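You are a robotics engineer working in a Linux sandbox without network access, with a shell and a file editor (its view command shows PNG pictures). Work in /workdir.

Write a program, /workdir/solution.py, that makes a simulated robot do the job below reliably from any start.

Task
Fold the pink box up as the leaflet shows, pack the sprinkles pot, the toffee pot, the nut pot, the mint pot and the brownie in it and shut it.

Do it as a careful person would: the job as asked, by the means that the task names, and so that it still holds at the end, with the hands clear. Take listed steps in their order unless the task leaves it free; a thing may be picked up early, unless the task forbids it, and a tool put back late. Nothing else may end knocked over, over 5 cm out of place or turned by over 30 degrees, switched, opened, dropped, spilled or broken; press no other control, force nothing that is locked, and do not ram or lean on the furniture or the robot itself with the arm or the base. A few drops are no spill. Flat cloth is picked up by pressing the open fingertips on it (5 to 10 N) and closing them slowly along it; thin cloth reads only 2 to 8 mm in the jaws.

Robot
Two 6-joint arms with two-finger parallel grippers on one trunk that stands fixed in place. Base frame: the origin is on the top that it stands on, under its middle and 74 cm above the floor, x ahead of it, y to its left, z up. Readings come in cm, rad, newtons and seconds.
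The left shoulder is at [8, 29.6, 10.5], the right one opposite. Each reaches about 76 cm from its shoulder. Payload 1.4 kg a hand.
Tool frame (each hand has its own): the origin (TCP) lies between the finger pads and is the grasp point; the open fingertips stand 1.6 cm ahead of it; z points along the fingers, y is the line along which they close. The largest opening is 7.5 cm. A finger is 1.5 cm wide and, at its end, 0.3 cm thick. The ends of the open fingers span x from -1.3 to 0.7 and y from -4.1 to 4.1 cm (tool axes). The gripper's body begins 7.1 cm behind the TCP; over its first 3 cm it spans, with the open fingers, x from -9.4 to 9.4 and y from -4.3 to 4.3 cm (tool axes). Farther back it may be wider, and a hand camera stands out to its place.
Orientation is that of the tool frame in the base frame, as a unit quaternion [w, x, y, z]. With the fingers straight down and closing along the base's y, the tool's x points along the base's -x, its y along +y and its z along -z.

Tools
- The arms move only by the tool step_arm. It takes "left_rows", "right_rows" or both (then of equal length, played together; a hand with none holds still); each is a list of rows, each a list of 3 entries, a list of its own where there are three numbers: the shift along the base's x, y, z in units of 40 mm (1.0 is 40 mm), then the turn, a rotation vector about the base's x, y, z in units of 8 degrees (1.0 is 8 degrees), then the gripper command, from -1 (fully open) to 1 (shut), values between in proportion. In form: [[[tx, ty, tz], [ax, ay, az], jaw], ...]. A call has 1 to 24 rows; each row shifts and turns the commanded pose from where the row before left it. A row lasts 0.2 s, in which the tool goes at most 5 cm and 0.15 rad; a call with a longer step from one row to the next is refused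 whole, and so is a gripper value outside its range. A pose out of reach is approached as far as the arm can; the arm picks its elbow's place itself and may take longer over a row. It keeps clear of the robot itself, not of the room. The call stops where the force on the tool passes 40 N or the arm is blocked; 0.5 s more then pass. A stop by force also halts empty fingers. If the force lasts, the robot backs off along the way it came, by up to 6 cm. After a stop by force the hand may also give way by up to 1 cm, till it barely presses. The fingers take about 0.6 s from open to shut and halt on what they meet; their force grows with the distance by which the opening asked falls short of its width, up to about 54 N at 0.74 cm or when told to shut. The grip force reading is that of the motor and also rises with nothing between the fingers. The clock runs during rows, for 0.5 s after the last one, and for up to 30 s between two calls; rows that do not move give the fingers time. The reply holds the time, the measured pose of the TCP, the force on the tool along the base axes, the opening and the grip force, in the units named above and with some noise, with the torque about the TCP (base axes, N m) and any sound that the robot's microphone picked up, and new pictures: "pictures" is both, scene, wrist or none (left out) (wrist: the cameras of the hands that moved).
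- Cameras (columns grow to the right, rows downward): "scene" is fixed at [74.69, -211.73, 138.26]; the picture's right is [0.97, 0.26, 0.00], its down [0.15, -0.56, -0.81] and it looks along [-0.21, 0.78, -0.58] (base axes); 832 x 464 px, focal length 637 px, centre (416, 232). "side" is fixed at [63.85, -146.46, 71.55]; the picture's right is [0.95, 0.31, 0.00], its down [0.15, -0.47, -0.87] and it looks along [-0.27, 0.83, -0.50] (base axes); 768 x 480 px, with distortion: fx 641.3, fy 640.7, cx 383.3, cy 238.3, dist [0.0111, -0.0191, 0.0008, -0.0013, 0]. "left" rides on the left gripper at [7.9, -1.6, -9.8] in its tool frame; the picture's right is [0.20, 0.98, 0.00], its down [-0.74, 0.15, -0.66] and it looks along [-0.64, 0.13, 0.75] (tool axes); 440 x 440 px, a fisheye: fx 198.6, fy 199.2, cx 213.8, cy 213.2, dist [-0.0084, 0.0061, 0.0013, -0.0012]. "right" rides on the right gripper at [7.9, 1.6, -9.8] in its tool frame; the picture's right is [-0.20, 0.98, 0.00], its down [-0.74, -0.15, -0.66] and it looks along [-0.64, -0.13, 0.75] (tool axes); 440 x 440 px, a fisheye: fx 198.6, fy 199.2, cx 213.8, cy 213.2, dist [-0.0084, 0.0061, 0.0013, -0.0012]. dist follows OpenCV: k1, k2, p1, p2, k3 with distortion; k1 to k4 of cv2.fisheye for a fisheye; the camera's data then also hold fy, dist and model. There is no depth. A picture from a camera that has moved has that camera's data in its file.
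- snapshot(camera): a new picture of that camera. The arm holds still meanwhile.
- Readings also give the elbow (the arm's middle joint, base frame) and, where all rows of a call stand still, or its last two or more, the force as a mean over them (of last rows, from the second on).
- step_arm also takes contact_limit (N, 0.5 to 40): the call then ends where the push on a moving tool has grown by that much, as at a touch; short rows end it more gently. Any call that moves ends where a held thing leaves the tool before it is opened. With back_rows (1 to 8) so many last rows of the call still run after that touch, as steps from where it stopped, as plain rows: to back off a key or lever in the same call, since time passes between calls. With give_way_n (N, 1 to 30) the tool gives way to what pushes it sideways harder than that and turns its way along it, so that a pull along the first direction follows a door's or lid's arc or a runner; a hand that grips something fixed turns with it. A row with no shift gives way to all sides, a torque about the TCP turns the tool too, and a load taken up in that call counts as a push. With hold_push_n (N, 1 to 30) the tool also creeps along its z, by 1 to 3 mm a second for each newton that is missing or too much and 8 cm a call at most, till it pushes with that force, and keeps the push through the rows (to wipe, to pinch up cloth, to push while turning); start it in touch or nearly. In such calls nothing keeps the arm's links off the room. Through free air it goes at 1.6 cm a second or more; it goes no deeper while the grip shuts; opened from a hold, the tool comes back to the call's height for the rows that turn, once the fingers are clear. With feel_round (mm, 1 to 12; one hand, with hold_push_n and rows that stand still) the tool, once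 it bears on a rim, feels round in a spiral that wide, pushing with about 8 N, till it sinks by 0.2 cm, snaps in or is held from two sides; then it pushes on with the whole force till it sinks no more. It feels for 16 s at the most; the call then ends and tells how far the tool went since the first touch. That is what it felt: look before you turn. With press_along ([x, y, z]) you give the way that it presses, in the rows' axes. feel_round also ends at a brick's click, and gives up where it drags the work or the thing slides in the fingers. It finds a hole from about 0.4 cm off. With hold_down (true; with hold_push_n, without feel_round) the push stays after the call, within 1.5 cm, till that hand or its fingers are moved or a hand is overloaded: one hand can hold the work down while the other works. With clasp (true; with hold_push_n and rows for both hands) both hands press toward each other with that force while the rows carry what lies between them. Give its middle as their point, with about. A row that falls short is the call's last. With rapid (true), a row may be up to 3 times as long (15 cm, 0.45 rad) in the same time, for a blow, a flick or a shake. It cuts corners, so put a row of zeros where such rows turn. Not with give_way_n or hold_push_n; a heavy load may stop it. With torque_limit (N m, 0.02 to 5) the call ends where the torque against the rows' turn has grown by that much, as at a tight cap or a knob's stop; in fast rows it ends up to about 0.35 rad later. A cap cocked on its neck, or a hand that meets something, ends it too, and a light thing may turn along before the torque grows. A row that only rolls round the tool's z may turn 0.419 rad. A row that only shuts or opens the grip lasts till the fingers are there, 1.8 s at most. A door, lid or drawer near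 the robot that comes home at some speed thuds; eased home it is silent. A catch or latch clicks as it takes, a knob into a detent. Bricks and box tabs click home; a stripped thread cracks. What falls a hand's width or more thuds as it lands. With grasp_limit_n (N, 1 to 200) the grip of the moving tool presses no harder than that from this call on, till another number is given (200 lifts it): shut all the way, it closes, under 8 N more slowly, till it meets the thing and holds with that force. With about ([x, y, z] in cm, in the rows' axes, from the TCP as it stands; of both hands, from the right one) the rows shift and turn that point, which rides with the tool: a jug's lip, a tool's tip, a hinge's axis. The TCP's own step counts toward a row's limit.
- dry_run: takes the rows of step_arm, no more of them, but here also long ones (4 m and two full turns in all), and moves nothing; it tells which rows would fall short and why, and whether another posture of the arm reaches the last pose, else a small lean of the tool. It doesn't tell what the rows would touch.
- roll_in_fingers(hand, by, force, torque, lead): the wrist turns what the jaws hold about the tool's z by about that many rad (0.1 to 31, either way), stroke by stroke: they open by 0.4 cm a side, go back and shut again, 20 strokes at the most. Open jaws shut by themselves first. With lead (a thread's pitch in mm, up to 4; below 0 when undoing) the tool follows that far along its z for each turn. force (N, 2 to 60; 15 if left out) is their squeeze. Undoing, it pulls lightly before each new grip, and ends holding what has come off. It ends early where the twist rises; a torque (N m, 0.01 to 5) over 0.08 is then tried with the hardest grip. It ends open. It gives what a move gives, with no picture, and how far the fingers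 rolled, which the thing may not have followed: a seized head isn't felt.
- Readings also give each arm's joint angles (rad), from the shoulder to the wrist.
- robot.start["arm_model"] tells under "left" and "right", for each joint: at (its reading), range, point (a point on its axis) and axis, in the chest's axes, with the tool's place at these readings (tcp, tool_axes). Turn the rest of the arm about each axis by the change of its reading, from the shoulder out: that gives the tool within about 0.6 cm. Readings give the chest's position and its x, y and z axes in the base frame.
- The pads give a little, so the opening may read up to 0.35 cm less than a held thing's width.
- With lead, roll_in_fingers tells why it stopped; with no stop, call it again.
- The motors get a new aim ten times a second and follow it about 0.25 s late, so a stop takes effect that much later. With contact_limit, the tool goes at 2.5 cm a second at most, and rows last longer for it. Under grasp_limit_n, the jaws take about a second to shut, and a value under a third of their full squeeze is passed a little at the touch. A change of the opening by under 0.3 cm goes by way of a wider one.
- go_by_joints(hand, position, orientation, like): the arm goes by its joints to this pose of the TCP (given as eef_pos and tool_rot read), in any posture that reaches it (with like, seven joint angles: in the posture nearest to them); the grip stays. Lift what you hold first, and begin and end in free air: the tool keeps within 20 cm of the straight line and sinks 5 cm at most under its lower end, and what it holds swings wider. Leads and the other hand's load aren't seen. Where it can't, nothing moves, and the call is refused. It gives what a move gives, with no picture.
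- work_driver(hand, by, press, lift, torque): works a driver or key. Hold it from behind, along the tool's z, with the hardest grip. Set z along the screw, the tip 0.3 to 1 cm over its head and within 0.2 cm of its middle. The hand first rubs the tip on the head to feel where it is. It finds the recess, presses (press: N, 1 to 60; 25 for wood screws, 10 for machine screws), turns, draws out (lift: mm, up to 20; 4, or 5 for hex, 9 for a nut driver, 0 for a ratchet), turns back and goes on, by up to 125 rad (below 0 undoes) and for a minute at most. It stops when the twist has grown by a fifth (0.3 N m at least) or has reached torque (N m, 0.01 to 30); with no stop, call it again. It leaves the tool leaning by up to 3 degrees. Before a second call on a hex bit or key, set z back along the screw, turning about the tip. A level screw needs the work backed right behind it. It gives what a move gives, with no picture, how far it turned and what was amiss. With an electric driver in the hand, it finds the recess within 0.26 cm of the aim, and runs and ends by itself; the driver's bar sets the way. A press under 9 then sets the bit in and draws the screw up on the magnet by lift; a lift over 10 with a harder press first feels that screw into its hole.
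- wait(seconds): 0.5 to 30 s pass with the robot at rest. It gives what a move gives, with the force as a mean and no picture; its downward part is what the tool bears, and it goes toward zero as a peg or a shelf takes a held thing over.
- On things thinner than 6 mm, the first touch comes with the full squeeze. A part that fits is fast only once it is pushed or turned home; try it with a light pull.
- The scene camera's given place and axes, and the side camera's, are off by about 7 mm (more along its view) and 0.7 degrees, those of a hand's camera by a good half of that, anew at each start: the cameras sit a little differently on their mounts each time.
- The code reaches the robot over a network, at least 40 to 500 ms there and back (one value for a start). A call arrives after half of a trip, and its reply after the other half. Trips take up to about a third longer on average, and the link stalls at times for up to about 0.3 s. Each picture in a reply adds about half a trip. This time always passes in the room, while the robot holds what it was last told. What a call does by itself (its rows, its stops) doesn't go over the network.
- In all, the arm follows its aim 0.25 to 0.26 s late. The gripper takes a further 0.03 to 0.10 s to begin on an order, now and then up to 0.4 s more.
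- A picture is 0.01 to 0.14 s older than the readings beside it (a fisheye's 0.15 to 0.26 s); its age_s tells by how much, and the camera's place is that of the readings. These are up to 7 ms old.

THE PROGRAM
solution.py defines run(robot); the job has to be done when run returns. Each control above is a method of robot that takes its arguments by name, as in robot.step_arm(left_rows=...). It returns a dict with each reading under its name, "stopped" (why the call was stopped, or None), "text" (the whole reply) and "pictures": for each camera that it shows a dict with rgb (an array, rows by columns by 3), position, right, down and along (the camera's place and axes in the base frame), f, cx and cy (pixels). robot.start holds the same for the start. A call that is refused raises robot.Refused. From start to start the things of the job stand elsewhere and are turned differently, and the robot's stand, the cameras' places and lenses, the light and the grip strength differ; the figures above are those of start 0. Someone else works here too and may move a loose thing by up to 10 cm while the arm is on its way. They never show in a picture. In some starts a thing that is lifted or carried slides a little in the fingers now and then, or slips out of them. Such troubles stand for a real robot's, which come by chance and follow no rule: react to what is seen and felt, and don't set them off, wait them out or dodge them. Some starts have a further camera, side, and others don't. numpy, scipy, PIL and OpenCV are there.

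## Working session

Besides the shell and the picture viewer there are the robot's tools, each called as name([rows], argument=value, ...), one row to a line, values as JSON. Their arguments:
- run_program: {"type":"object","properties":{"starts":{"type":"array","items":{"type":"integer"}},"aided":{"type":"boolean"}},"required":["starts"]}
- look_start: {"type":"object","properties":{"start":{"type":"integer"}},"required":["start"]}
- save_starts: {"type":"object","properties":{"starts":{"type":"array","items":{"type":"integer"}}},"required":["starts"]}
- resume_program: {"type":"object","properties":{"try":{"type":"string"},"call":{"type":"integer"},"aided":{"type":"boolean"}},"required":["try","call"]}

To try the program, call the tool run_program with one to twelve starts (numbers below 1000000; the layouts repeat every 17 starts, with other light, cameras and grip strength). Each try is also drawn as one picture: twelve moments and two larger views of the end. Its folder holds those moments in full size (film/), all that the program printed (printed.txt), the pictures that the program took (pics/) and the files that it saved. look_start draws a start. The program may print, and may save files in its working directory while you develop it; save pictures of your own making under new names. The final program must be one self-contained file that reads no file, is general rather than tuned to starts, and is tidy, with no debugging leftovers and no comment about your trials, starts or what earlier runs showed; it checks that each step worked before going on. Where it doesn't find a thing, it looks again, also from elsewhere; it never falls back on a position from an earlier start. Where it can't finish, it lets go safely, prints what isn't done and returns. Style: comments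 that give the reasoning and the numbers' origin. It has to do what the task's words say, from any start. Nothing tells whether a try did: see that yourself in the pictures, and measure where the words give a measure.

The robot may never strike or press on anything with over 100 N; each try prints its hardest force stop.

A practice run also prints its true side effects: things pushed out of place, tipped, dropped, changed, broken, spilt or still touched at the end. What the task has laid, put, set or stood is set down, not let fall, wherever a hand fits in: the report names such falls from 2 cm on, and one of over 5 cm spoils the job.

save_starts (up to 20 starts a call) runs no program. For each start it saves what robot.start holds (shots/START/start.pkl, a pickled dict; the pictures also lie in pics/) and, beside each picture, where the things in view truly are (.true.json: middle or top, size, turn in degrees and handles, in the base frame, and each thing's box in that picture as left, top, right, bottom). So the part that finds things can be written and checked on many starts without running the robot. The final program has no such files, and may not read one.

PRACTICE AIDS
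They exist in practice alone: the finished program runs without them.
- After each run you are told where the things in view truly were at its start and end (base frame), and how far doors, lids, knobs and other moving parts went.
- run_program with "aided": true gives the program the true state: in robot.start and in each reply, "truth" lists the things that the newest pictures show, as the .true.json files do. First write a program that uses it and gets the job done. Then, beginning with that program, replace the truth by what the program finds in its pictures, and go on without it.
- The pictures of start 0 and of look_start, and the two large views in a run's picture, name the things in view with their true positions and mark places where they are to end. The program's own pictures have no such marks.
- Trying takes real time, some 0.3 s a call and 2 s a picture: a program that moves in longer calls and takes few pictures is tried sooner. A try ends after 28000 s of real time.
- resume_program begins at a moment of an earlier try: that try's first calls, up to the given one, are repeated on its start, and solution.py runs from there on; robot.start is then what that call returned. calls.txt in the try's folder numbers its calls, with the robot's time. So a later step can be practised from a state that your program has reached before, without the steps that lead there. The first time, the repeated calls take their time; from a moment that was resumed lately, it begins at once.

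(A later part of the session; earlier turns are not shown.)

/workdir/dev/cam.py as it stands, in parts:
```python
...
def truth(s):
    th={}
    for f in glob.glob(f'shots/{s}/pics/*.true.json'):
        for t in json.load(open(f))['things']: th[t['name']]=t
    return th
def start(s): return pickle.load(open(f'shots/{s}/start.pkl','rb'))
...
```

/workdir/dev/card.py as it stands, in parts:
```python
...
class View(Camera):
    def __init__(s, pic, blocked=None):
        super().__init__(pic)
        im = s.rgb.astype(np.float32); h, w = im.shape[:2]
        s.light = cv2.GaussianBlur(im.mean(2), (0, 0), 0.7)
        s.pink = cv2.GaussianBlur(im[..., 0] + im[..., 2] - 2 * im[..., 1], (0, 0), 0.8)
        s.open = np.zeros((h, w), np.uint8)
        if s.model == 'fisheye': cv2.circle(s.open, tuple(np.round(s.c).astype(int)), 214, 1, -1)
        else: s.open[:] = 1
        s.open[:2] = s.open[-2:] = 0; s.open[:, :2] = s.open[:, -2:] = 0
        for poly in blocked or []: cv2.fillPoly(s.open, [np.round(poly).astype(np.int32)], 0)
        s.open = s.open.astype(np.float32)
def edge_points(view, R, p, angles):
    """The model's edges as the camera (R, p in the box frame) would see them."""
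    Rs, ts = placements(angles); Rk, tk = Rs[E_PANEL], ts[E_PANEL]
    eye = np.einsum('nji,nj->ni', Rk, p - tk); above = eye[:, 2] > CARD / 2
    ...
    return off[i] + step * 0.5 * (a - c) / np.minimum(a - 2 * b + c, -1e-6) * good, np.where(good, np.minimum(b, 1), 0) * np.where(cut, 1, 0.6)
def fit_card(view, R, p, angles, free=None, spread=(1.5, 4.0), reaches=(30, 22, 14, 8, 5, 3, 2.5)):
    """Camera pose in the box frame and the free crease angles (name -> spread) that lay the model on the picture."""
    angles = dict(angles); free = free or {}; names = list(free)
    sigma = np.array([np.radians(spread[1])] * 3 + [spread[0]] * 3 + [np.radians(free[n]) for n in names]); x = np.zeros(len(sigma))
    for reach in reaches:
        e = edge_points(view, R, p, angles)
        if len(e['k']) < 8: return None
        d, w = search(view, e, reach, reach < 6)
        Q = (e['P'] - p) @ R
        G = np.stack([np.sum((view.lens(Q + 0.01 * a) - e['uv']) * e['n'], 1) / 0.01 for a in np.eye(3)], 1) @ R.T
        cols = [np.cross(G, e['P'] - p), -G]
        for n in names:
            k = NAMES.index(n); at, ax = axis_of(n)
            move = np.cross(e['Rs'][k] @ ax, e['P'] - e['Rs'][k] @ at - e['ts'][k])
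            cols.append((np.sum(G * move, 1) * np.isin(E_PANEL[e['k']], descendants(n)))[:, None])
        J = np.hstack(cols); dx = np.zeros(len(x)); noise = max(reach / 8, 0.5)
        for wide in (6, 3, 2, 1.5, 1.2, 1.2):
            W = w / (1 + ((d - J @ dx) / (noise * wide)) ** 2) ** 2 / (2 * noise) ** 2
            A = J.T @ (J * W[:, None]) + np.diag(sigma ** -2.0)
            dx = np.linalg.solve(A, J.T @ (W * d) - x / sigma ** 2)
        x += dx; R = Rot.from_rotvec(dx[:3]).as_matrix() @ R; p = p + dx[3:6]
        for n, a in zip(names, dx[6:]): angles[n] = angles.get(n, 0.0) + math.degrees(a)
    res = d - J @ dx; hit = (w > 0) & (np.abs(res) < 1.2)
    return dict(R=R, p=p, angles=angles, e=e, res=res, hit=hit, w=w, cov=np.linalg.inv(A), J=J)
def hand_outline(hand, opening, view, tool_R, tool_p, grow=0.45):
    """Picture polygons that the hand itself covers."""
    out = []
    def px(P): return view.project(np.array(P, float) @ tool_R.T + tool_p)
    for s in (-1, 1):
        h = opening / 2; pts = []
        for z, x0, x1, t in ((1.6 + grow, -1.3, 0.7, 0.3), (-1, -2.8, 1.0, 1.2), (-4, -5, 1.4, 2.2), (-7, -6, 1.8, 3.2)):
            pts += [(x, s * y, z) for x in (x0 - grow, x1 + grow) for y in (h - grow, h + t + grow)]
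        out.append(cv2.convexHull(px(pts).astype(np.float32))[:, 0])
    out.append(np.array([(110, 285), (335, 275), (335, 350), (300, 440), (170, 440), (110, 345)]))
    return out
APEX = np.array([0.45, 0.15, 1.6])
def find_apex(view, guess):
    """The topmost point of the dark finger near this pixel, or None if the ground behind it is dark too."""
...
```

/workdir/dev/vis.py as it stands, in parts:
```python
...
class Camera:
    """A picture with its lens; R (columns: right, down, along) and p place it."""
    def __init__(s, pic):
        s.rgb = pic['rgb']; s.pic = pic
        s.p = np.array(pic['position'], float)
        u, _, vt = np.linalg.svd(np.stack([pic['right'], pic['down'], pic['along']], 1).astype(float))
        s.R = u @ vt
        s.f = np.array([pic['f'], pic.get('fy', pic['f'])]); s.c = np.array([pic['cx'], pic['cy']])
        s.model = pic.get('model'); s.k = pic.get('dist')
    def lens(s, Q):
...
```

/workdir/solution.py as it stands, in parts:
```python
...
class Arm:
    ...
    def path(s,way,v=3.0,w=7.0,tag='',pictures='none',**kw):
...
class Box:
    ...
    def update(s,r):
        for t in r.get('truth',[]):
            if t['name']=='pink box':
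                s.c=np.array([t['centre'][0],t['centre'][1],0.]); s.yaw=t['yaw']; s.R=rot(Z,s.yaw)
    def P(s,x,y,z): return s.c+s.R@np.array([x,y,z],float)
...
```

```bash
cd /workdir && mkdir -p src && cat > src/00_head.py <<'E'
import math

import cv2
import numpy as np
from scipy.spatial.transform import Rotation

X, Y, Z = np.eye(3)


class GiveUp(Exception):
    """A step cannot be done; the text says which."""


def unit(v):
    v = np.asarray(v, float)
    return v / np.linalg.norm(v)


def exp(v):
    """Rotation matrix of a rotation vector in radians."""
    return cv2.Rodrigues(np.asarray(v, float))[0]


def log(R):
    return Rotation.from_matrix(R).as_rotvec()


def rot(axis, degrees):
    return exp(unit(axis) * math.radians(degrees))


def frame(z, x):
    """Tool axes with the fingers along z and the camera as near to x as can be."""
    z = unit(z)
    x = unit(x - z * (x @ z))
    return np.stack([x, np.cross(z, x), z], 1)


def heading(degrees):
    return np.array([math.cos(math.radians(degrees)), math.sin(math.radians(degrees)), 0.0])


def bearing(v):
    return math.degrees(math.atan2(v[1], v[0]))


def wrap(degrees, period=360):
    return (degrees + period / 2) % period - period / 2


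# ---------------------------------------------------------------- the arm's geometry
# Lengths and ranges are those of robot.start["arm_model"] for the right arm.
# The left arm is its mirror image and is worked in a mirrored world.
SHOULDER = np.array([6.0, -30.0, 10.5])
UPPER_ARM, FOREARM, FOREARM_BEND, WRIST_LINK = 26.4, 25.224, 0.2402, 7.4
WRIST_TO_TCP = np.array([4.4, 0.0, 16.62])
JOINT_LOW = np.array([-2.583, -1.536, FOREARM_BEND, -1.536, 0.035, -2.059])
JOINT_HIGH = np.array([3.019, 2.059, 3.054, 1.536, 3.107, 2.059])


def joints(p, R):
    """Joint angles for a tool pose, with each joint's axis and a point on it."""
    wrist = p - R @ WRIST_TO_TCP
    w = wrist - SHOULDER
    q1 = math.atan2(w[1], w[0])
    out, side = np.array([math.cos(q1), math.sin(q1), 0]), np.array([-math.sin(q1), math.cos(q1), 0])
    z = R[:, 2]
    pitch = math.atan2(z @ out, z[2]) % (2 * math.pi)
    link = math.sin(pitch) * out + math.cos(pitch) * Z
    u, v = (w - WRIST_LINK * link) @ out - 2, (w - WRIST_LINK * link)[2]
    cos_elbow = (u * u + v * v - UPPER_ARM ** 2 - FOREARM ** 2) / (2 * UPPER_ARM * FOREARM)
    elbow = math.acos(min(1, max(-1, cos_elbow)))
    q2 = math.atan2(u, v) - math.atan2(FOREARM * math.sin(elbow), UPPER_ARM + FOREARM * math.cos(elbow))
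    q3 = elbow + FOREARM_BEND
    x0 = math.cos(pitch) * out - math.sin(pitch) * Z
    y0 = np.cross(z, x0)
    q = np.array([q1, q2, q3, pitch - q2 - q3, math.acos(min(1, max(-1, z @ side))),
                  math.atan2(R[:, 0] @ y0, R[:, 0] @ x0)])
    p2 = SHOULDER + 2 * out
    p3 = p2 + UPPER_ARM * (math.sin(q2) * out + math.cos(q2) * Z)
    return q, np.array([Z, side, side, side, x0, z]), np.array([SHOULDER, p2, p3, wrist - WRIST_LINK * link, wrist, wrist])


def margin(p, R):
    """How far (rad) the nearest joint is from its stop."""
    q = joints(p, R)[0]
    return min((q - JOINT_LOW).min(), (JOINT_HIGH - q).min())

E
python3 - <<'E'
s=open('/workdir/dev/vis.py').read()+open('/workdir/dev/card.py').read()
s=s.replace("Rot.from_rotvec(dx[:3]).as_matrix()","exp(dx[:3])").replace("APEX = np.array([0.45, 0.15, 1.6])","APEX = np.array([0.6, 0.15, 1.6])")
s=s.replace("def fit_card(view, R, p, angles, free=None, spread=(1.5, 4.0), reaches=(30, 22, 14, 8, 5, 3, 2.5)):","def fit_card(view, R, p, cov, angles, free, reaches):")
s=s.replace("""angles = dict(angles); free = free or {}; names = list(free)
    sigma = np.array([np.radians(spread[1])] * 3 + [spread[0]] * 3 + [np.radians(free[n]) for n in names]); x = np.zeros(len(sigma))""","""angles = dict(angles); names = list(free); x = np.zeros(6 + len(names))
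    prior = np.diag([0.0] * 6 + [math.radians(free[n]) ** -2 for n in names]); prior[:6, :6] = np.linalg.inv(cov)""")
s=s.replace("+ np.diag(sigma ** -2.0)","+ prior").replace("- x / sigma ** 2","- prior @ x")
s=s.replace("cov=np.linalg.inv(A), J=J)","cov=np.linalg.inv(A), J=J, x=x)")
s=s.replace("def hand_outline(hand, opening,","def hand_outline(opening,")
s=s.replace("(110, 345)]))","(110, 345)]) - [214, 213] + view.c)")
open('/workdir/src/10_vision.py','w').write(s)
E
cat > src/20_hand.py <<'E'

# ---------------------------------------------------------------- one hand
TIP = 1.6
MIRROR = np.diag([1.0, -1.0, 1.0])
# State of the calibration: 6 joint offsets, 3 sags, camera mount (3 turns, 3 shifts), box x, y, yaw.
JOINTS, SAG, TURN, SHIFT, BOX = slice(0, 6), slice(6, 9), slice(9, 12), slice(12, 15), slice(15, 18)


class Hand:
    """Moves one arm in true coordinates, and learns from the box how these differ from the readings."""
    def __init__(s, robot, name):
        s.robot, s.name = robot, name
        s.M = MIRROR if name == 'left' else np.eye(3)
        s.x = np.zeros(18); s.x[SAG] = np.radians([0.14, 0.27, 0.55])
        s.P = np.diag(np.r_[np.radians([1.0, 2, 2, 2.5, 2.5, 3]), np.radians([0.06, 0.12, 0.3]), np.radians([0.5] * 3), [0.4] * 3, 2, 2, 0.1] ** 2)
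        s.angles = {}
        s.read(robot.start); s.sync(); s.gap = s.opening; s.limit = None

    def read(s, reply):
        s.reply = reply; w, *v = reply[s.name + '_tool_rot']
        s.read_p = s.M @ np.array(reply[s.name + '_eef_pos'], float)
        s.read_R = s.M @ Rotation.from_quat([*v, w]).as_matrix() @ s.M
        s.force = s.M @ np.array(reply[s.name + '_wrist_force'], float)
        s.opening = reply[s.name + '_opening']

    def picture(s, pic):
        if s.name == 'right': return pic
        pic = dict(pic, rgb=np.ascontiguousarray(pic['rgb'][:, ::-1]), cx=pic['rgb'].shape[1] - 1 - pic['cx'])
        for key, sign in (('position', 1), ('right', -1), ('down', 1), ('along', 1)): pic[key] = sign * MIRROR @ pic[key]
        if pic.get('model') == 'radial': pic['dist'] = np.array(pic['dist']) * [1, 1, 1, -1, 1]
        return pic

    @staticmethod
    def levers(p, R):
        _, axes, at = joints(p, R)
        masses = ((1.2, (at[1] + at[2]) / 2, 1), (1.0, (at[2] + at[3]) / 2, 2), (0.6, at[4], 3), (0.9, p - 12 * R[:, 2], 3))
        out = np.cross(axes[1], Z)
        return axes, at, np.array([sum(0.0981 * m * ((c - at[j]) @ out) for m, c, last in masses if j <= last) for j in (1, 2, 3)])

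    def bent(s, p, R, sign):
        """Reading -> truth (sign 1), truth -> reading (sign -1)."""
        axes, at, torque = s.levers(p, R); d = s.x[JOINTS].copy(); d[1:4] += s.x[SAG] * torque
        for j in range(5, -1, -1):
            H = exp(sign * d[j] * axes[j]); p, R = at[j] + H @ (p - at[j]), H @ R
        return p, R

    def pose(s): return s.bent(s.read_p, s.read_R, 1)

    def sync(s):
        s.cmd = s.read_p, s.read_R

    def aim(s): return s.bent(*s.cmd, 1)

    def move(s, way, speed=3.0, turn=7.0, rest=0, picture=False, **options):
        """Through the poses (place, axes, gap; None: as before) at cm and degrees a row. Returns why it stopped."""
        p0, R0 = s.aim(); g0 = s.gap; steps = []
        for p, R, g in way:
            p, R, g = (p0 if p is None else p), (R0 if R is None else R), (g0 if g is None else g)
            r = log(R @ R0.T); n = max(1, math.ceil(max(np.linalg.norm(p - p0) / speed, math.degrees(np.linalg.norm(r)) / turn) - 1e-6))
            steps += [(*s.bent(p0 + (p - p0) * t, exp(r * t) @ R0, -1), g0 + (g - g0) * t) for t in np.arange(1, n + 1) / n]
            p0, R0, g0 = p, R, g
        steps += [steps[-1] if steps else (*s.cmd, s.gap)] * rest
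        CHECK(s, steps)
        while steps:
            part, steps, rows = steps[:24], steps[24:], []
            for p, R, g in part:
                turned = log(s.M @ R @ s.cmd[1].T @ s.M)
                rows.append([(s.M @ (p - s.cmd[0]) / 4).tolist(), (np.degrees(turned) / 8).tolist(), float(np.clip(1 - g / 3.75, -1, 1))])
                s.cmd, s.gap = (p, R), g
            s.read(s.robot.step_arm(**{s.name + '_rows': rows}, pictures='wrist' if picture and not steps else 'none', **options))
            if s.reply['stopped']:
                s.sync(); break
        SHOW(s)
        return s.reply['stopped']

    def go(s, p=None, R=None, gap=None, **options): return s.move([(p, R, gap)], **options)

    def trim(s, p, R, **options):
        """In free air: take out what the joints' friction left of the way."""
        s.sync()
        return s.go(p, R, rest=1, **options)

    # ---- the box frame
    def box(s): return np.array([*s.x[BOX][:2], 0.0]), rot(Z, math.degrees(s.x[BOX][2]))

    def at(s, *q):
        c, B = s.box(); return c + B @ np.array(q, float).ravel()

    def dir(s, *v): return s.box()[1] @ np.array(v, float).ravel()

    def loosen(s, cm, degrees):
        s.P[BOX, BOX] += np.diag([cm, cm, math.radians(degrees)]) ** 2

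    # ---- seeing
    def view(s, fresh=True):
        if fresh:
            s.read(s.robot.snapshot(camera=s.name))
        pic = s.picture(s.reply['pictures'][s.name]); told = Camera(pic)
        v = View(pic); v.opening = s.opening; v.read_pose = s.read_p, s.read_R
        v.mount = s.read_R.T @ (told.p - s.read_p), s.read_R.T @ told.R
        s.place(v)
        v.block(hand_outline(s.opening, v, v.tool_R, v.tool_p))
        return v

    def place(s, v):
        v.tool_p, v.tool_R = s.bent(*v.read_pose, 1)
        v.p, v.R = v.tool_p + v.tool_R @ (v.mount[0] + s.x[SHIFT]), v.tool_R @ exp(s.x[TURN]) @ v.mount[1]

    def learn_mount(s, views):
        """The fingertips' place in the picture tells how the camera sits on its mount."""
        for side in (-1, 1):
            for _ in range(2):
                found = []
                for v in views:
                    tip = APEX * [1, side, 1] + [0, side * v.opening / 2, 0]
                    def pixel(x): return v.lens((tip - v.mount[0] - x[SHIFT]) @ exp(x[TURN]) @ v.mount[1])
                    a = find_apex(v, pixel(s.x))
                    if a is not None: found.append(a - pixel(s.x))
            if not found: continue
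            H = np.stack([(pixel(s.x + 1e-4 * e) - pixel(s.x)) / 1e-4 for e in np.eye(18)], 1)
            K = s.P @ H.T @ np.linalg.inv(H @ s.P @ H.T + 0.7 ** 2 * np.eye(2))
            s.x = s.x + K @ np.median(found, 0); s.P = s.P - K @ H @ s.P

    def fit(s, v, free=None, learn=True, slack=(0.06, 0.2), reaches=None):
        """Lay the box on this picture; with learn, the box stands on the table and the hand is free."""
        s.place(v); c, B = s.box(); axes, at, torque = s.levers(v.tool_p, v.tool_R)
        H = np.zeros((6, 18)); H[:, JOINTS] = np.vstack([axes.T, np.cross(axes, v.p - at).T])
        H[:, SAG] = H[:, 1:4] * torque; H[:3, TURN] = H[3:, SHIFT] = v.tool_R
        H[3:5, 15:17] = -np.eye(2); H[:, 17] = -np.r_[Z, np.cross(Z, v.p - c)]
        H = np.vstack([B.T @ H[:3], B.T @ H[3:]])
        # What the model leaves out acts mostly as play in the wrist.
        play = H[:, 3:6] * math.radians(slack[1])
        C = H @ s.P @ H.T + play @ play.T + np.diag([math.radians(0.1) ** 2] * 3 + [slack[0] ** 2] * 3)
        f = fit_card(v, B.T @ v.R, B.T @ (v.p - c), C, s.angles, free or {}, reaches or (30, 22, 14, 8, 5, 3, 2.5))
        if f is None: return None
        f['tool_R'] = f['R'] @ v.R.T @ v.tool_R; f['tool_p'] = f['p'] + f['R'] @ v.R.T @ (v.tool_p - v.p)
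        f['share'] = f['hit'].mean()
        if learn:
            K = s.P @ H.T @ np.linalg.inv(C)
            s.x = s.x + K @ f['x'][:6]; s.P = s.P - K @ (C - f['cov'][:6, :6]) @ K.T; s.P = (s.P + s.P.T) / 2
            s.angles = f['angles']
        FIT(s, v, f, free)
        return f
E
python3 - <<'E'
s=open('/workdir/src/10_vision.py').read()
s=s.replace("def __init__(s, pic, blocked=None):","def __init__(s, pic):")
s=s.replace("""        for poly in blocked or []: cv2.fillPoly(s.open, [np.round(poly).astype(np.int32)], 0)
        s.open = s.open.astype(np.float32)
""","""        s.open = s.open.astype(np.float32)
    def block(s, polygons):
        for poly in polygons: cv2.fillPoly(s.open, [np.round(poly).astype(np.int32)], 0)
""")
open('/workdir/src/10_vision.py','w').write(s)
E
cat > dev/hooks.py <<'E'

# ======== development hooks
import pickle, sys, os, time
np.set_printoptions(precision=2,suppress=True,linewidth=200)
class Counted:
    def __init__(s,robot,n=0): s.robot=robot; s.n=n; s.start=robot.start; s.Refused=robot.Refused; s.truth={}; s.note(robot.start)
    def note(s,r):
        s.fresh=[t['name'] for t in r.get('truth') or []]
        for t in r.get('truth') or []: s.truth[t['name']]=t
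    def __getattr__(s,k):
        f=getattr(s.robot,k)
        def g(**kw):
            s.n+=1; r=f(**kw); s.note(r); return r
        return g
def where():
    f=sys._getframe(2)
    while f.f_code.co_name in ('move','go','trim','fit','look','travel'): f=f.f_back
    return f'{f.f_code.co_name}:{f.f_lineno}'
def CHECK(h,steps):
    m=[margin(p,R) for p,R,g in steps]
    if m and min(m)<0.02: i=int(np.argmin(m)); print('   !! margin',round(min(m),2),'row',i,'of',len(m),where(),joints(*steps[i][:2])[0])
def SHOW(h):
    r=h.reply; p,R=h.pose(); a,A=h.aim(); c,B=h.box()
    extra=[l[:150] for l in r['text'].split('\n') if l and not l.startswith(('left_','right_','chest','clock','stop','picture')) and 'allow a turn' not in l]
    print(f"#{h.robot.n} {where():18s} t={r['clock']:.0f} box{B.T@(p-c)} err{B.T@(p-a)} r{np.degrees(B.T@log(R@A.T)).round(1)} F{(B.T@h.force).round(0)} o={h.opening}/{h.gap:.2f} g={r[h.name+'_grip_force']} {(r['stopped'] or '')[:110]}",extra or '')
SHORT={'left side':'sideL','right side':'sideR','left front ear':'earFL','right front ear':'earFR','left back ear':'earBL','right back ear':'earBR','front wall':'front','wall top':'top','inner wall':'inner','back wall':'back','lid':'lid','lid flap':'flap','left lid wing':'wingL','right lid wing':'wingR'}
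def TRUTH(h):
    out=[]
    for n in h.robot.fresh:
        t=h.robot.truth[n]
        if 'moves' in t and abs(t['now'])>0.4: out.append(f"{SHORT.get(n[9:],n)}={t['now']:.1f}")
        elif n=='pink box': out.append(f"BOX {t['centre']} {t['yaw']} tilt {t['tilt']}")
    return ', '.join(out)
def draw_fit(view,f,k=2):
    im=cv2.resize(view.rgb[...,::-1],None,fx=k,fy=k,interpolation=cv2.INTER_CUBIC).copy()
    if f:
        e=edge_points(view,f['R'],f['p'],f['angles']); hit=set(f['e']['k'][f['hit']])
        for uv,i in zip(e['uv'],e['k']):
            cv2.circle(im,tuple(np.round((uv+.5)*k*16-8).astype(int)),14,(0,255,0) if i in hit else (0,0,255),-1,cv2.LINE_AA,4)
    return im
def FIT(h,v,f,free):
    sd=np.degrees(np.sqrt(np.diag(f['cov'])))[6:]
    print(f"#{h.robot.n}    fit {f['hit'].sum()}/{len(f['hit'])} d{np.degrees(f['x'][:3]).round(1)}{f['x'][3:6]} tcp{f['tool_p']} box{h.x[BOX][:2]} {math.degrees(h.x[17]):.1f}",' '.join(f"{n}={f['angles'][n]:.1f}~{s:.1f}" for n,s in zip(free or {},sd)),'| T:',TRUTH(h))
    if not getattr(h.robot.robot,'mock',0): cv2.imwrite(f'fit{h.robot.n:03d}.jpg',draw_fit(v,f,1.5))
def SAVE(h,tag,**more):
    d={k:v for k,v in h.__dict__.items() if k not in('robot','reply')}
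    if not getattr(h.robot.robot,'mock',0): pickle.dump((h.robot.n,d,more),open(f'state_{tag}.pkl','wb'))
    print(f'=== saved {tag} at call {h.robot.n}')
def LOAD(robot,path):
    n,d,more=pickle.load(open('/workdir/runs/'+path,'rb')); h=Hand(Counted(robot,n),d['name']); h.__dict__.update(d); return h
def BEGIN(robot):
    robot=Counted(robot); t=robot.truth['pink box']; h=Hand(robot,'right' if t['centre'][1]<0 else 'left')
    m=h.M[1,1]; h.x[BOX]=t['centre'][0],m*t['centre'][1],math.radians(t['yaw'] if m>0 else 180-t['yaw']); return h
def PEEK(h,cam='side'):
    r=h.robot.snapshot(camera=cam); print(f'#{h.robot.n}    peek',TRUTH(h))
E
cat > b.sh <<'E'
cat src/[0-8]*.py dev/hooks.py $1 > solution.py
E
cat > dev/e2.py <<'E'
def down(h,pitch=0,lean=0,roll=0):
    """fingers down, camera toward the lid; pitch: tips away from the lid; lean: tips toward box +x"""
    return rot(h.dir(0,-1,0),lean)@rot(h.dir(-1,0,0),pitch)@frame(-Z,h.dir(Y))@rot(Z,roll)
def calibrate(h):
    views=[]
    for x,y,z,pi,le,ro in [(0,0,12,5,0,0),(0,-12,8,20,0,0),(6,0,6,10,25,0),(0,-8,7,5,0,70),(-8,-2,5,25,-25,0),(0,-8,6,10,0,-60),(0,4,5,-10,0,0),(0,-4,18,30,0,0)]:
        h.go(h.at(x,y,z),down(h,pi,le,ro),rest=3)
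        v=h.view(); views.append(v)
        if len(views)==1: h.learn_mount(views)
        h.fit(v)
    h.learn_mount(views)
    print('calib',np.degrees(h.x[:12]),h.x[12:15],'sd',np.degrees(np.sqrt(np.diag(h.P)))[:12],np.sqrt(np.diag(h.P))[12:15])
def run(robot):
    h=BEGIN(robot); calibrate(h); SAVE(h,'cal')
    for x,y,pi in ((0,0,0),(0,-15,20),(8,6,0)):
        R=down(h,pi); p=h.at(x,y,0.3)-R@[0.45 if pi<0 else -0.45,0,TIP]
        h.go(p+1.0*Z,R,0,rest=2); h.trim(p+1.0*Z,R); h.fit(h.view())
        for dz in (0.4,0.2,0,-0.2,-0.4,-0.6):
            h.go(p+dz*Z,rest=3)
            if dz in (0.2,-0.2,-0.6): f=h.fit(h.view(),learn=False,slack=(0.3,1)); print('      tip',f['tool_p']+f['tool_R']@[-0.45,0,TIP],f['tool_p']+f['tool_R']@[0.45,0,TIP])
        h.go(p+4*Z)
E
cat > dev/mock.py <<'E'
import sys,copy; sys.path.insert(0,'dev'); sys.path.insert(0,'.')
import numpy as np, cam
from scipy.spatial.transform import Rotation as Rot
import io,contextlib,solution
class Mock:
    mock=1
    class Refused(Exception): pass
    def __init__(s,n,box=None):
        s.start=cam.start(n); s.start['truth']=list(cam.truth(n).values()); s.r=dict(s.start); s.r['text']=''; s.r['stopped']=None
        if box:
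            for t in s.start['truth']:
                if t['name']=='pink box': t['centre']=[box[0],box[1],0.2]; t['yaw']=box[2]
    def step_arm(s,**kw):
        s.r=dict(s.r)
        for h in ('left','right'):
            for t,a,j in kw.get(h+'_rows') or []:
                assert np.linalg.norm(t)*4<=5 and np.linalg.norm(a)*8<=8.59,(t,a)
                s.r[h+'_eef_pos']=list(np.array(s.r[h+'_eef_pos'])+4*np.array(t))
                q=s.r[h+'_tool_rot']; q=(Rot.from_rotvec(np.radians(a)*8)*Rot.from_quat([q[1],q[2],q[3],q[0]])).as_quat()
                s.r[h+'_tool_rot']=[q[3],q[0],q[1],q[2]]; s.r[h+'_opening']=round((1-j)*3.75,2)
        return s.r
    def snapshot(s,**kw): return s.r
    def wait(s,**kw): return s.r
def fit(s,v,free=None,**kw):
    p,R=s.pose(); c,B=s.box(); return dict(angles=dict(s.angles),tool_p=B.T@(p-c),tool_R=B.T@R,share=1,hit=np.ones(300,bool))
solution.Hand.fit=fit; solution.Hand.learn_mount=lambda s,v:None
L0=solution.LOAD
def LOAD(robot,path):
    h=L0(robot,path); r=robot.r; r[h.name+'_eef_pos']=list(h.M@h.cmd[0]); q=Rot.from_matrix(h.M@h.cmd[1]@h.M).as_quat(); r[h.name+'_tool_rot']=[q[3],*q[:3]]; return h
solution.LOAD=LOAD
f=io.StringIO()
try:
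    with contextlib.redirect_stdout(f): solution.run(Mock(int(sys.argv[1]),list(map(float,sys.argv[2:])) or None))
finally:
    for l in f.getvalue().split('\n'):
        if '!!' in l: print(l)
print('mock done')
E
sh b.sh dev/e2.py; python3 dev/mock.py 8; python3 dev/mock.py 16
```

```text
mock done
mock done
```

run_program(starts=[8,3], aided=true)

```text
start 8: the program crashed; ended at 3 s after 2 calls; force stops 0; side effects: none; picture: runs/014_start8/film.png
truly, at the start (base frame, cm): pink box middle [24.2, -37.0, 0.2], turned 58.0 degrees; sprinkles pot middle [55.9, -40.4, 1.4], turned 70.0 degrees; pink box inside top [24.1, -36.9, 0.3], turned 58.0 degrees; toffee pot middle [26.2, -2.6, 1.4], turned 29.0 degrees; nut pot middle [48.3, -53.3, 1.4], turned -91.0 degrees; mint pot middle [58.1, -55.6, 1.4], turned -99.0 degrees; brownie middle [43.2, -24.4, 1.2], turned 114.0 degrees; pink box left side middle [18.2, -46.5, 0.2], turned to 0.0 degrees (shut 90.0, open 0.0); pink box left front ear middle [28.2, -52.8, 0.2], turned to -0.0 degrees (shut 90.0, open 0.0); black shaft seal middle [28.3, 15.6, 0.7], turned -43.0 degrees; pink box left back ear middle [8.3, -40.3, 0.2], turned to 0.0 degrees (shut 90.0, open 0.0); pink box front wall middle [34.1, -43.3, 0.2], turned to -0.0 degrees (shut 90.0, open 0.0); pink box wall top middle [36.6, -44.8, 0.2], turned to -0.0 degrees (shut 90.0, open 0.0); pink box back wall middle [14.3, -30.8, 0.2], turned to -0.0 degrees (shut 90.0, open 0.0); pink box inner wall middle [39.0, -46.3, 0.2], turned to -0.0 degrees (shut 90.0, open 0.0); pink box left lid wing middle [-0.9, -33.3, 0.2], turned to 0.0 degrees (shut 90.0, open 0.0)
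truly, at the end (base frame, cm): pink box middle [24.2, -37.0, 0.2], turned 58.0 degrees; sprinkles pot middle [55.9, -40.4, 1.4], turned 70.0 degrees; pink box inside top [24.1, -36.9, 0.3], turned 58.0 degrees; toffee pot middle [26.2, -2.6, 1.4], turned 29.0 degrees; nut pot middle [48.3, -53.3, 1.4], turned -91.0 degrees; mint pot middle [58.1, -55.6, 1.4], turned -99.0 degrees; brownie middle [43.2, -24.4, 1.2], turned 114.0 degrees; pink box left side middle [18.2, -46.5, 0.2], turned to 0.0 degrees (shut 90.0, open 0.0); pink box right side middle [30.2, -27.5, 0.2], turned to 0.0 degrees (shut 90.0, open 0.0); pink box front wall middle [34.1, -43.3, 0.2], turned to -0.0 degrees (shut 90.0, open 0.0); pink box back wall middle [14.3, -30.8, 0.2], turned to -0.0 degrees (shut 90.0, open 0.0); pink box wall top middle [36.6, -44.8, 0.2], turned to -0.0 degrees (shut 90.0, open 0.0); black shaft seal middle [28.3, 15.6, 0.7], turned -43.0 degrees; pink box left front ear middle [28.2, -52.8, 0.2], turned to -0.0 degrees (shut 90.0, open 0.0); pink box right front ear middle [40.1, -33.8, 0.2], turned to -0.0 degrees (shut 90.0, open 0.0); pink box left back ear middle [8.3, -40.3, 0.2], turned to 0.0 degrees (shut 90.0, open 0.0)
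truly, parts that move: pink box left side turns from 90 (shut) to 0 (open) degrees: 0 at the start, 0 to 0 on the way, 0 at the end; pink box left front ear turns from 90 (shut) to 0 (open) degrees: -0 at the start, -0 to -0 on the way, -0 at the end; pink box left back ear turns from 90 (shut) to 0 (open) degrees: 0 at the start, 0 to 0 on the way, 0 at the end; pink box front wall turns from 90 (shut) to 0 (open) degrees: -0 at the start, -0 to -0 on the way, -0 at the end; pink box wall top turns from 90 (shut) to 0 (open) degrees: -0 at the start, -0 to -0 on the way, -0 at the end; pink box back wall turns from 90 (shut) to 0 (open) degrees: -0 at the start, -0 to -0 on the way, -0 at the end; pink box inner wall turns from 90 (shut) to 0 (open) degrees: -0 at the start, -0 to -0 on the way, -0 at the end; pink box left lid wing turns from 90 (shut) to 0 (open) degrees: 0 at the start, 0 to 0 on the way, 0 at the end
#1 calibrate:517      t=3 box[-0.05  0.25 11.98] err[-0.05  0.24 -0.01] r[ 0.5 -0.5  0.5] F[ 0. -2.  1.] o=7.52/7.52 g=0.0  
Traceback (most recent call last):
  File "solution.py", line 524, in run
    h=BEGIN(robot); calibrate(h); SAVE(h,'cal')
                    ~~~~~~~~~^^^
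  File "solution.py", line 518, in calibrate
    v=h.view(); views.append(v)
  File "solution.py", line 409, in view
    s.read(s.robot.snapshot(camera=s.name))
    ~~~~~~^^^^^^^^^^^^^^^^^^^^^^^^^^^^^^^^^
  File "solution.py", line 332, in read
    s.reply = reply; w, *v = reply[s.name + '_tool_rot']
                             ~~~~~^^^^^^^^^^^^^^^^^^^^^^
KeyError: 'right_tool_rot'

start 3: the program crashed; ended at 3 s after 2 calls; force stops 0; side effects: none; picture: runs/014_start3/film.png
truly, at the start (base frame, cm): pink box middle [28.0, -39.6, 0.2], turned 65.0 degrees; sprinkles pot middle [63.9, -45.2, 1.4], turned -133.0 degrees; pink box inside top [27.8, -39.6, 0.3], turned 65.0 degrees; toffee pot middle [25.9, -4.9, 1.4], turned -165.0 degrees; nut pot middle [50.9, -29.2, 1.4], turned 129.0 degrees; mint pot middle [53.1, -51.7, 1.4], turned 152.0 degrees; brownie middle [54.9, -60.0, 1.2], turned -46.0 degrees; pink box left side middle [23.2, -49.8, 0.2], turned to 0.0 degrees (shut 90.0, open 0.0); pink box left back ear middle [12.6, -44.8, 0.2], turned to 0.0 degrees (shut 90.0, open 0.0); black shaft seal middle [28.3, 15.6, 0.7], turned -43.0 degrees; pink box left front ear middle [33.8, -54.8, 0.2], turned to -0.0 degrees (shut 90.0, open 0.0); pink box back wall middle [17.4, -34.6, 0.2], turned to -0.0 degrees (shut 90.0, open 0.0); pink box left lid wing middle [2.6, -39.0, 0.2], turned to 0.0 degrees (shut 90.0, open 0.0); pink box front wall middle [38.6, -44.6, 0.2], turned to -0.0 degrees (shut 90.0, open 0.0); pink box lid middle [7.2, -29.9, 0.2], turned to 0.0 degrees (shut 90.0, open 0.0); pink box wall top middle [41.2, -45.9, 0.2], turned to -0.0 degrees (shut 90.0, open 0.0)
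truly, at the end (base frame, cm): pink box middle [28.0, -39.6, 0.2], turned 65.0 degrees; sprinkles pot middle [63.9, -45.2, 1.4], turned -133.0 degrees; pink box inside top [27.8, -39.6, 0.3], turned 65.0 degrees; toffee pot middle [25.9, -4.9, 1.4], turned -165.0 degrees; nut pot middle [50.9, -29.2, 1.4], turned 129.0 degrees; mint pot middle [53.1, -51.7, 1.4], turned 152.0 degrees; brownie middle [54.9, -60.0, 1.2], turned -46.0 degrees; pink box left side middle [23.2, -49.8, 0.2], turned to 0.0 degrees (shut 90.0, open 0.0); pink box right side middle [32.7, -29.5, 0.2], turned to 0.0 degrees (shut 90.0, open 0.0); pink box front wall middle [38.6, -44.6, 0.2], turned to -0.0 degrees (shut 90.0, open 0.0); pink box back wall middle [17.4, -34.6, 0.2], turned to -0.0 degrees (shut 90.0, open 0.0); black shaft seal middle [28.3, 15.6, 0.7], turned -43.0 degrees; pink box wall top middle [41.2, -45.9, 0.2], turned to -0.0 degrees (shut 90.0, open 0.0); pink box left front ear middle [33.8, -54.8, 0.2], turned to -0.0 degrees (shut 90.0, open 0.0); pink box right front ear middle [43.4, -34.5, 0.2], turned to -0.0 degrees (shut 90.0, open 0.0); pink box left back ear middle [12.6, -44.8, 0.2], turned to 0.0 degrees (shut 90.0, open 0.0)
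truly, parts that move: pink box left side turns from 90 (shut) to 0 (open) degrees: 0 at the start, 0 to 0 on the way, 0 at the end; pink box left back ear turns from 90 (shut) to 0 (open) degrees: 0 at the start, 0 to 0 on the way, 0 at the end; pink box left front ear turns from 90 (shut) to 0 (open) degrees: -0 at the start, -0 to -0 on the way, -0 at the end; pink box back wall turns from 90 (shut) to 0 (open) degrees: -0 at the start, -0 to -0 on the way, -0 at the end; pink box left lid wing turns from 90 (shut) to 0 (open) degrees: 0 at the start, 0 to 0 on the way, 0 at the end; pink box front wall turns from 90 (shut) to 0 (open) degrees: -0 at the start, -0 to -0 on the way, -0 at the end; pink box lid turns from 90 (shut) to 0 (open) degrees: 0 at the start, 0 to 0 on the way, 0 at the end; pink box wall top turns from 90 (shut) to 0 (open) degrees: -0 at the start, -0 to -0 on the way, -0 at the end
#1 calibrate:517      t=3 box[ 0.02  0.31 12.03] err[0.02 0.3  0.03] r[ 0.3 -0.3  0.8] F[-0.  2. -0.] o=7.5/7.50 g=0.1  
Traceback (most recent call last):
  File "solution.py", line 524, in run
    h=BEGIN(robot); calibrate(h); SAVE(h,'cal')
                    ~~~~~~~~~^^^
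  File "solution.py", line 518, in calibrate
    v=h.view(); views.append(v)
  File "solution.py", line 409, in view
    s.read(s.robot.snapshot(camera=s.name))
    ~~~~~~^^^^^^^^^^^^^^^^^^^^^^^^^^^^^^^^^
  File "solution.py", line 332, in read
    s.reply = reply; w, *v = reply[s.name + '_tool_rot']
                             ~~~~~^^^^^^^^^^^^^^^^^^^^^^
KeyError: 'right_tool_rot'
```

```bash
cd /workdir && python3 - <<'E'
s=open('src/20_hand.py').read()
s=s.replace("""        if fresh:
            s.read(s.robot.snapshot(camera=s.name))
""","""        if fresh: s.move([], rest=1, picture=True)
""")
s=s.replace("        SHOW(s)\n","        if way: SHOW(s)\n")
open('src/20_hand.py','w').write(s)
E
sed -i 's/rest=3)$/rest=0)/' dev/e2.py; sh b.sh dev/e2.py; python3 dev/mock.py 8
```

```text
mock done
```

run_program(starts=[3], aided=true)

```text
start 3: the program ran to its end; ended at 68 s after 55 calls; force stops 0; side effects: none; picture: runs/015_start3/film.png
truly, at the start (base frame, cm): pink box middle [28.0, -39.6, 0.2], turned 65.0 degrees; sprinkles pot middle [63.9, -45.2, 1.4], turned -133.0 degrees; pink box inside top [27.8, -39.6, 0.3], turned 65.0 degrees; toffee pot middle [25.9, -4.9, 1.4], turned -165.0 degrees; nut pot middle [50.9, -29.2, 1.4], turned 129.0 degrees; mint pot middle [53.1, -51.7, 1.4], turned 152.0 degrees; brownie middle [54.9, -60.0, 1.2], turned -46.0 degrees; pink box left side middle [23.2, -49.8, 0.2], turned to 0.0 degrees (shut 90.0, open 0.0); pink box left back ear middle [12.6, -44.8, 0.2], turned to 0.0 degrees (shut 90.0, open 0.0); black shaft seal middle [28.3, 15.6, 0.7], turned -43.0 degrees; pink box left front ear middle [33.8, -54.8, 0.2], turned to -0.0 degrees (shut 90.0, open 0.0); pink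 box back wall middle [17.4, -34.6, 0.2], turned to -0.0 degrees (shut 90.0, open 0.0); pink box left lid wing middle [2.6, -39.0, 0.2], turned to 0.0 degrees (shut 90.0, open 0.0); pink box front wall middle [38.6, -44.6, 0.2], turned to -0.0 degrees (shut 90.0, open 0.0); pink box lid middle [7.2, -29.9, 0.2], turned to 0.0 degrees (shut 90.0, open 0.0); pink box wall top middle [41.2, -45.9, 0.2], turned to -0.0 degrees (shut 90.0, open 0.0)
truly, at the end (base frame, cm): pink box middle [28.0, -39.6, 0.2], turned 65.0 degrees; sprinkles pot middle [63.9, -45.2, 1.4], turned -133.0 degrees; pink box inside top [27.8, -39.6, 0.3], turned 65.0 degrees; toffee pot middle [25.9, -4.9, 1.4], turned -165.0 degrees; nut pot middle [50.9, -29.2, 1.4], turned 129.0 degrees; mint pot middle [53.1, -51.7, 1.4], turned 152.0 degrees; brownie middle [54.9, -60.0, 1.2], turned -46.0 degrees; pink box right back ear middle [22.2, -24.5, 0.2], turned to 0.1 degrees (shut 90.0, open 0.0); pink box right side middle [32.7, -29.5, 0.2], turned to 0.1 degrees (shut 90.0, open 0.0); pink box back wall middle [17.4, -34.6, 0.2], turned to 0.1 degrees (shut 90.0, open 0.0); pink box right lid wing middle [11.3, -20.5, 0.2], turned to 0.0 degrees (shut 90.0, open 0.0); pink box right front ear middle [43.4, -34.5, 0.2], turned to -0.0 degrees (shut 90.0, open 0.0); black shaft seal middle [28.3, 15.6, 0.7], turned -43.0 degrees; pink box lid middle [7.2, -29.9, 0.2], turned to -0.1 degrees (shut 90.0, open 0.0); pink box front wall middle [38.6, -44.6, 0.2], turned to -0.0 degrees (shut 90.0, open 0.0); pink box left back ear middle [12.6, -44.8, 0.2], turned to 0.0 degrees (shut 90.0, open 0.0)
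truly, parts that move: pink box left side turns from 90 (shut) to 0 (open) degrees: 0 at the start, 0 to 0 on the way, 0 at the end; pink box left back ear turns from 90 (shut) to 0 (open) degrees: 0 at the start, 0 to 0 on the way, 0 at the end; pink box left front ear turns from 90 (shut) to 0 (open) degrees: -0 at the start, -0 to -0 on the way, -0 at the end; pink box back wall turns from 90 (shut) to 0 (open) degrees: -0 at the start, -0 to 0.1 on the way, 0.1 at the end; pink box left lid wing turns from 90 (shut) to 0 (open) degrees: 0 at the start, 0 to 0 on the way, 0 at the end; pink box front wall turns from 90 (shut) to 0 (open) degrees: -0 at the start, -0.1 to -0 on the way, -0 at the end; pink box lid turns from 90 (shut) to 0 (open) degrees: 0 at the start, -0.1 to 0 on the way, -0.1 at the end; pink box wall top turns from 90 (shut) to 0 (open) degrees: -0 at the start, -0 to 0.7 on the way, 0.7 at the end
  | T: BOX [28.0, -39.6, 0.2] 65.0 tilt 0
      tip [  0.15 -15.15   0.7 ] [  0.15 -14.3    0.39]
#39 run:528            t=51 box[  0.05 -14.15   1.87] err[ 0.05 -0.09  0.62] r[-0.1 -0.3 -0.4] F[ 0.  2. 17.] o=0.01/0.00 g=44.3  
#40 run:528            t=52 box[  0.07 -14.16   1.83] err[ 0.08 -0.09  0.78] r[ 0.1 -0.2 -0.3] F[ 0.  3. 18.] o=0.01/0.00 g=43.8  
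#41    fit 181/208 d[-0.1 -0.1 -0.1][ 0.03 -0.    0.19] tcp[  0.11 -14.16   2.02] box[ 28.87 -39.1 ] 65.1  | T: BOX [28.0, -39.6, 0.2] 65.0 tilt 0, top=0.7
      tip [  0.11 -15.13   0.68] [  0.12 -14.29   0.37]
#42 run:530            t=54 box[  0.08 -14.76   5.46] err[ 0.08 -0.69 -0.2 ] r[-1.5 -0.4 -0.4] F[ 0. -0. -1.] o=0.01/0.00 g=43.7  
#43 run:526            t=56 box[7.8  6.1  2.74] err[-0.21 -0.33 -0.16] r[-0.7  0.3  0.3] F[ 0. -1. -1.] o=0.01/0.00 g=44.0  
#44 run:526            t=57 box[7.95 6.44 2.93] err[-0.06  0.01  0.03] r[0.2 0.2 0.4] F[-0.  1. -1.] o=0.01/0.00 g=43.7  
#45    fit 269/297 d[-0.1  0.2 -0.2][ 0.02 -0.06  0.  ] tcp[7.97 6.38 2.94] box[ 28.86 -39.11] 65.1  | T: BOX [28.0, -39.6, 0.2] 65.0 tilt 0
#46 run:528            t=59 box[7.94 6.58 2.55] err[-0.09  0.17  0.25] r[0.6 0.4 0.4] F[-1. -1.  1.] o=0.01/0.00 g=43.6  
#47 run:528            t=60 box[7.99 6.52 2.32] err[-0.03  0.1   0.22] r[0.4 0.2 0.4] F[-1.  0.  1.] o=0.01/0.00 g=43.8  
#48    fit 263/289 d[ 0.   0.2 -0.3][ 0.04 -0.04  0.03] tcp[7.96 6.46 2.34] box[ 28.86 -39.11] 65.1  | T: BOX [28.0, -39.6, 0.2] 65.0 tilt 0
      tip [7.95 6.02 0.74] [7.95 6.92 0.74]
#49 run:528            t=62 box[7.94 6.52 2.09] err[-0.08  0.1   0.19] r[0.5 0.1 0.2] F[-0. -2.  1.] o=0.01/0.00 g=43.4  
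#50 run:528            t=63 box[8.03 6.5  2.03] err[0.01 0.08 0.33] r[0.3 0.1 0.3] F[ 0. -2.  5.] o=0.01/0.00 g=44.4  
#51    fit 255/287 d[ 0.   0.2 -0.2][ 0.08 -0.03  0.06] tcp[8.01 6.46 2.09] box[ 28.86 -39.11] 65.1  | T: BOX [28.0, -39.6, 0.2] 65.0 tilt 0
      tip [8.01 6.01 0.48] [8.   6.91 0.49]
#52 run:528            t=64 box[8.02 6.51 1.99] err[-0.    0.1   0.49] r[0.4 0.1 0.4] F[-0. -3. 15.] o=0.01/0.00 g=43.7  
#53 run:528            t=65 box[7.97 6.53 1.93] err[-0.06  0.12  0.63] r[0.4 0.1 0.2] F[ 0. -4. 19.] o=0.01/0.00 g=43.4  
#54    fit 257/287 d[-0.1  0.2 -0.2][ 0.09 -0.05  0.1 ] tcp[8.01 6.47 2.04] box[ 28.86 -39.11] 65.1  | T: BOX [28.0, -39.6, 0.2] 65.0 tilt 0
      tip [8.   6.02 0.44] [8.   6.92 0.44]
#55 run:530            t=68 box[8.19 6.07 5.78] err[ 0.16 -0.35 -0.12] r[-0.9 -0.4  0.2] F[-1. -0. -2.] o=0.01/0.00 g=43.8
```

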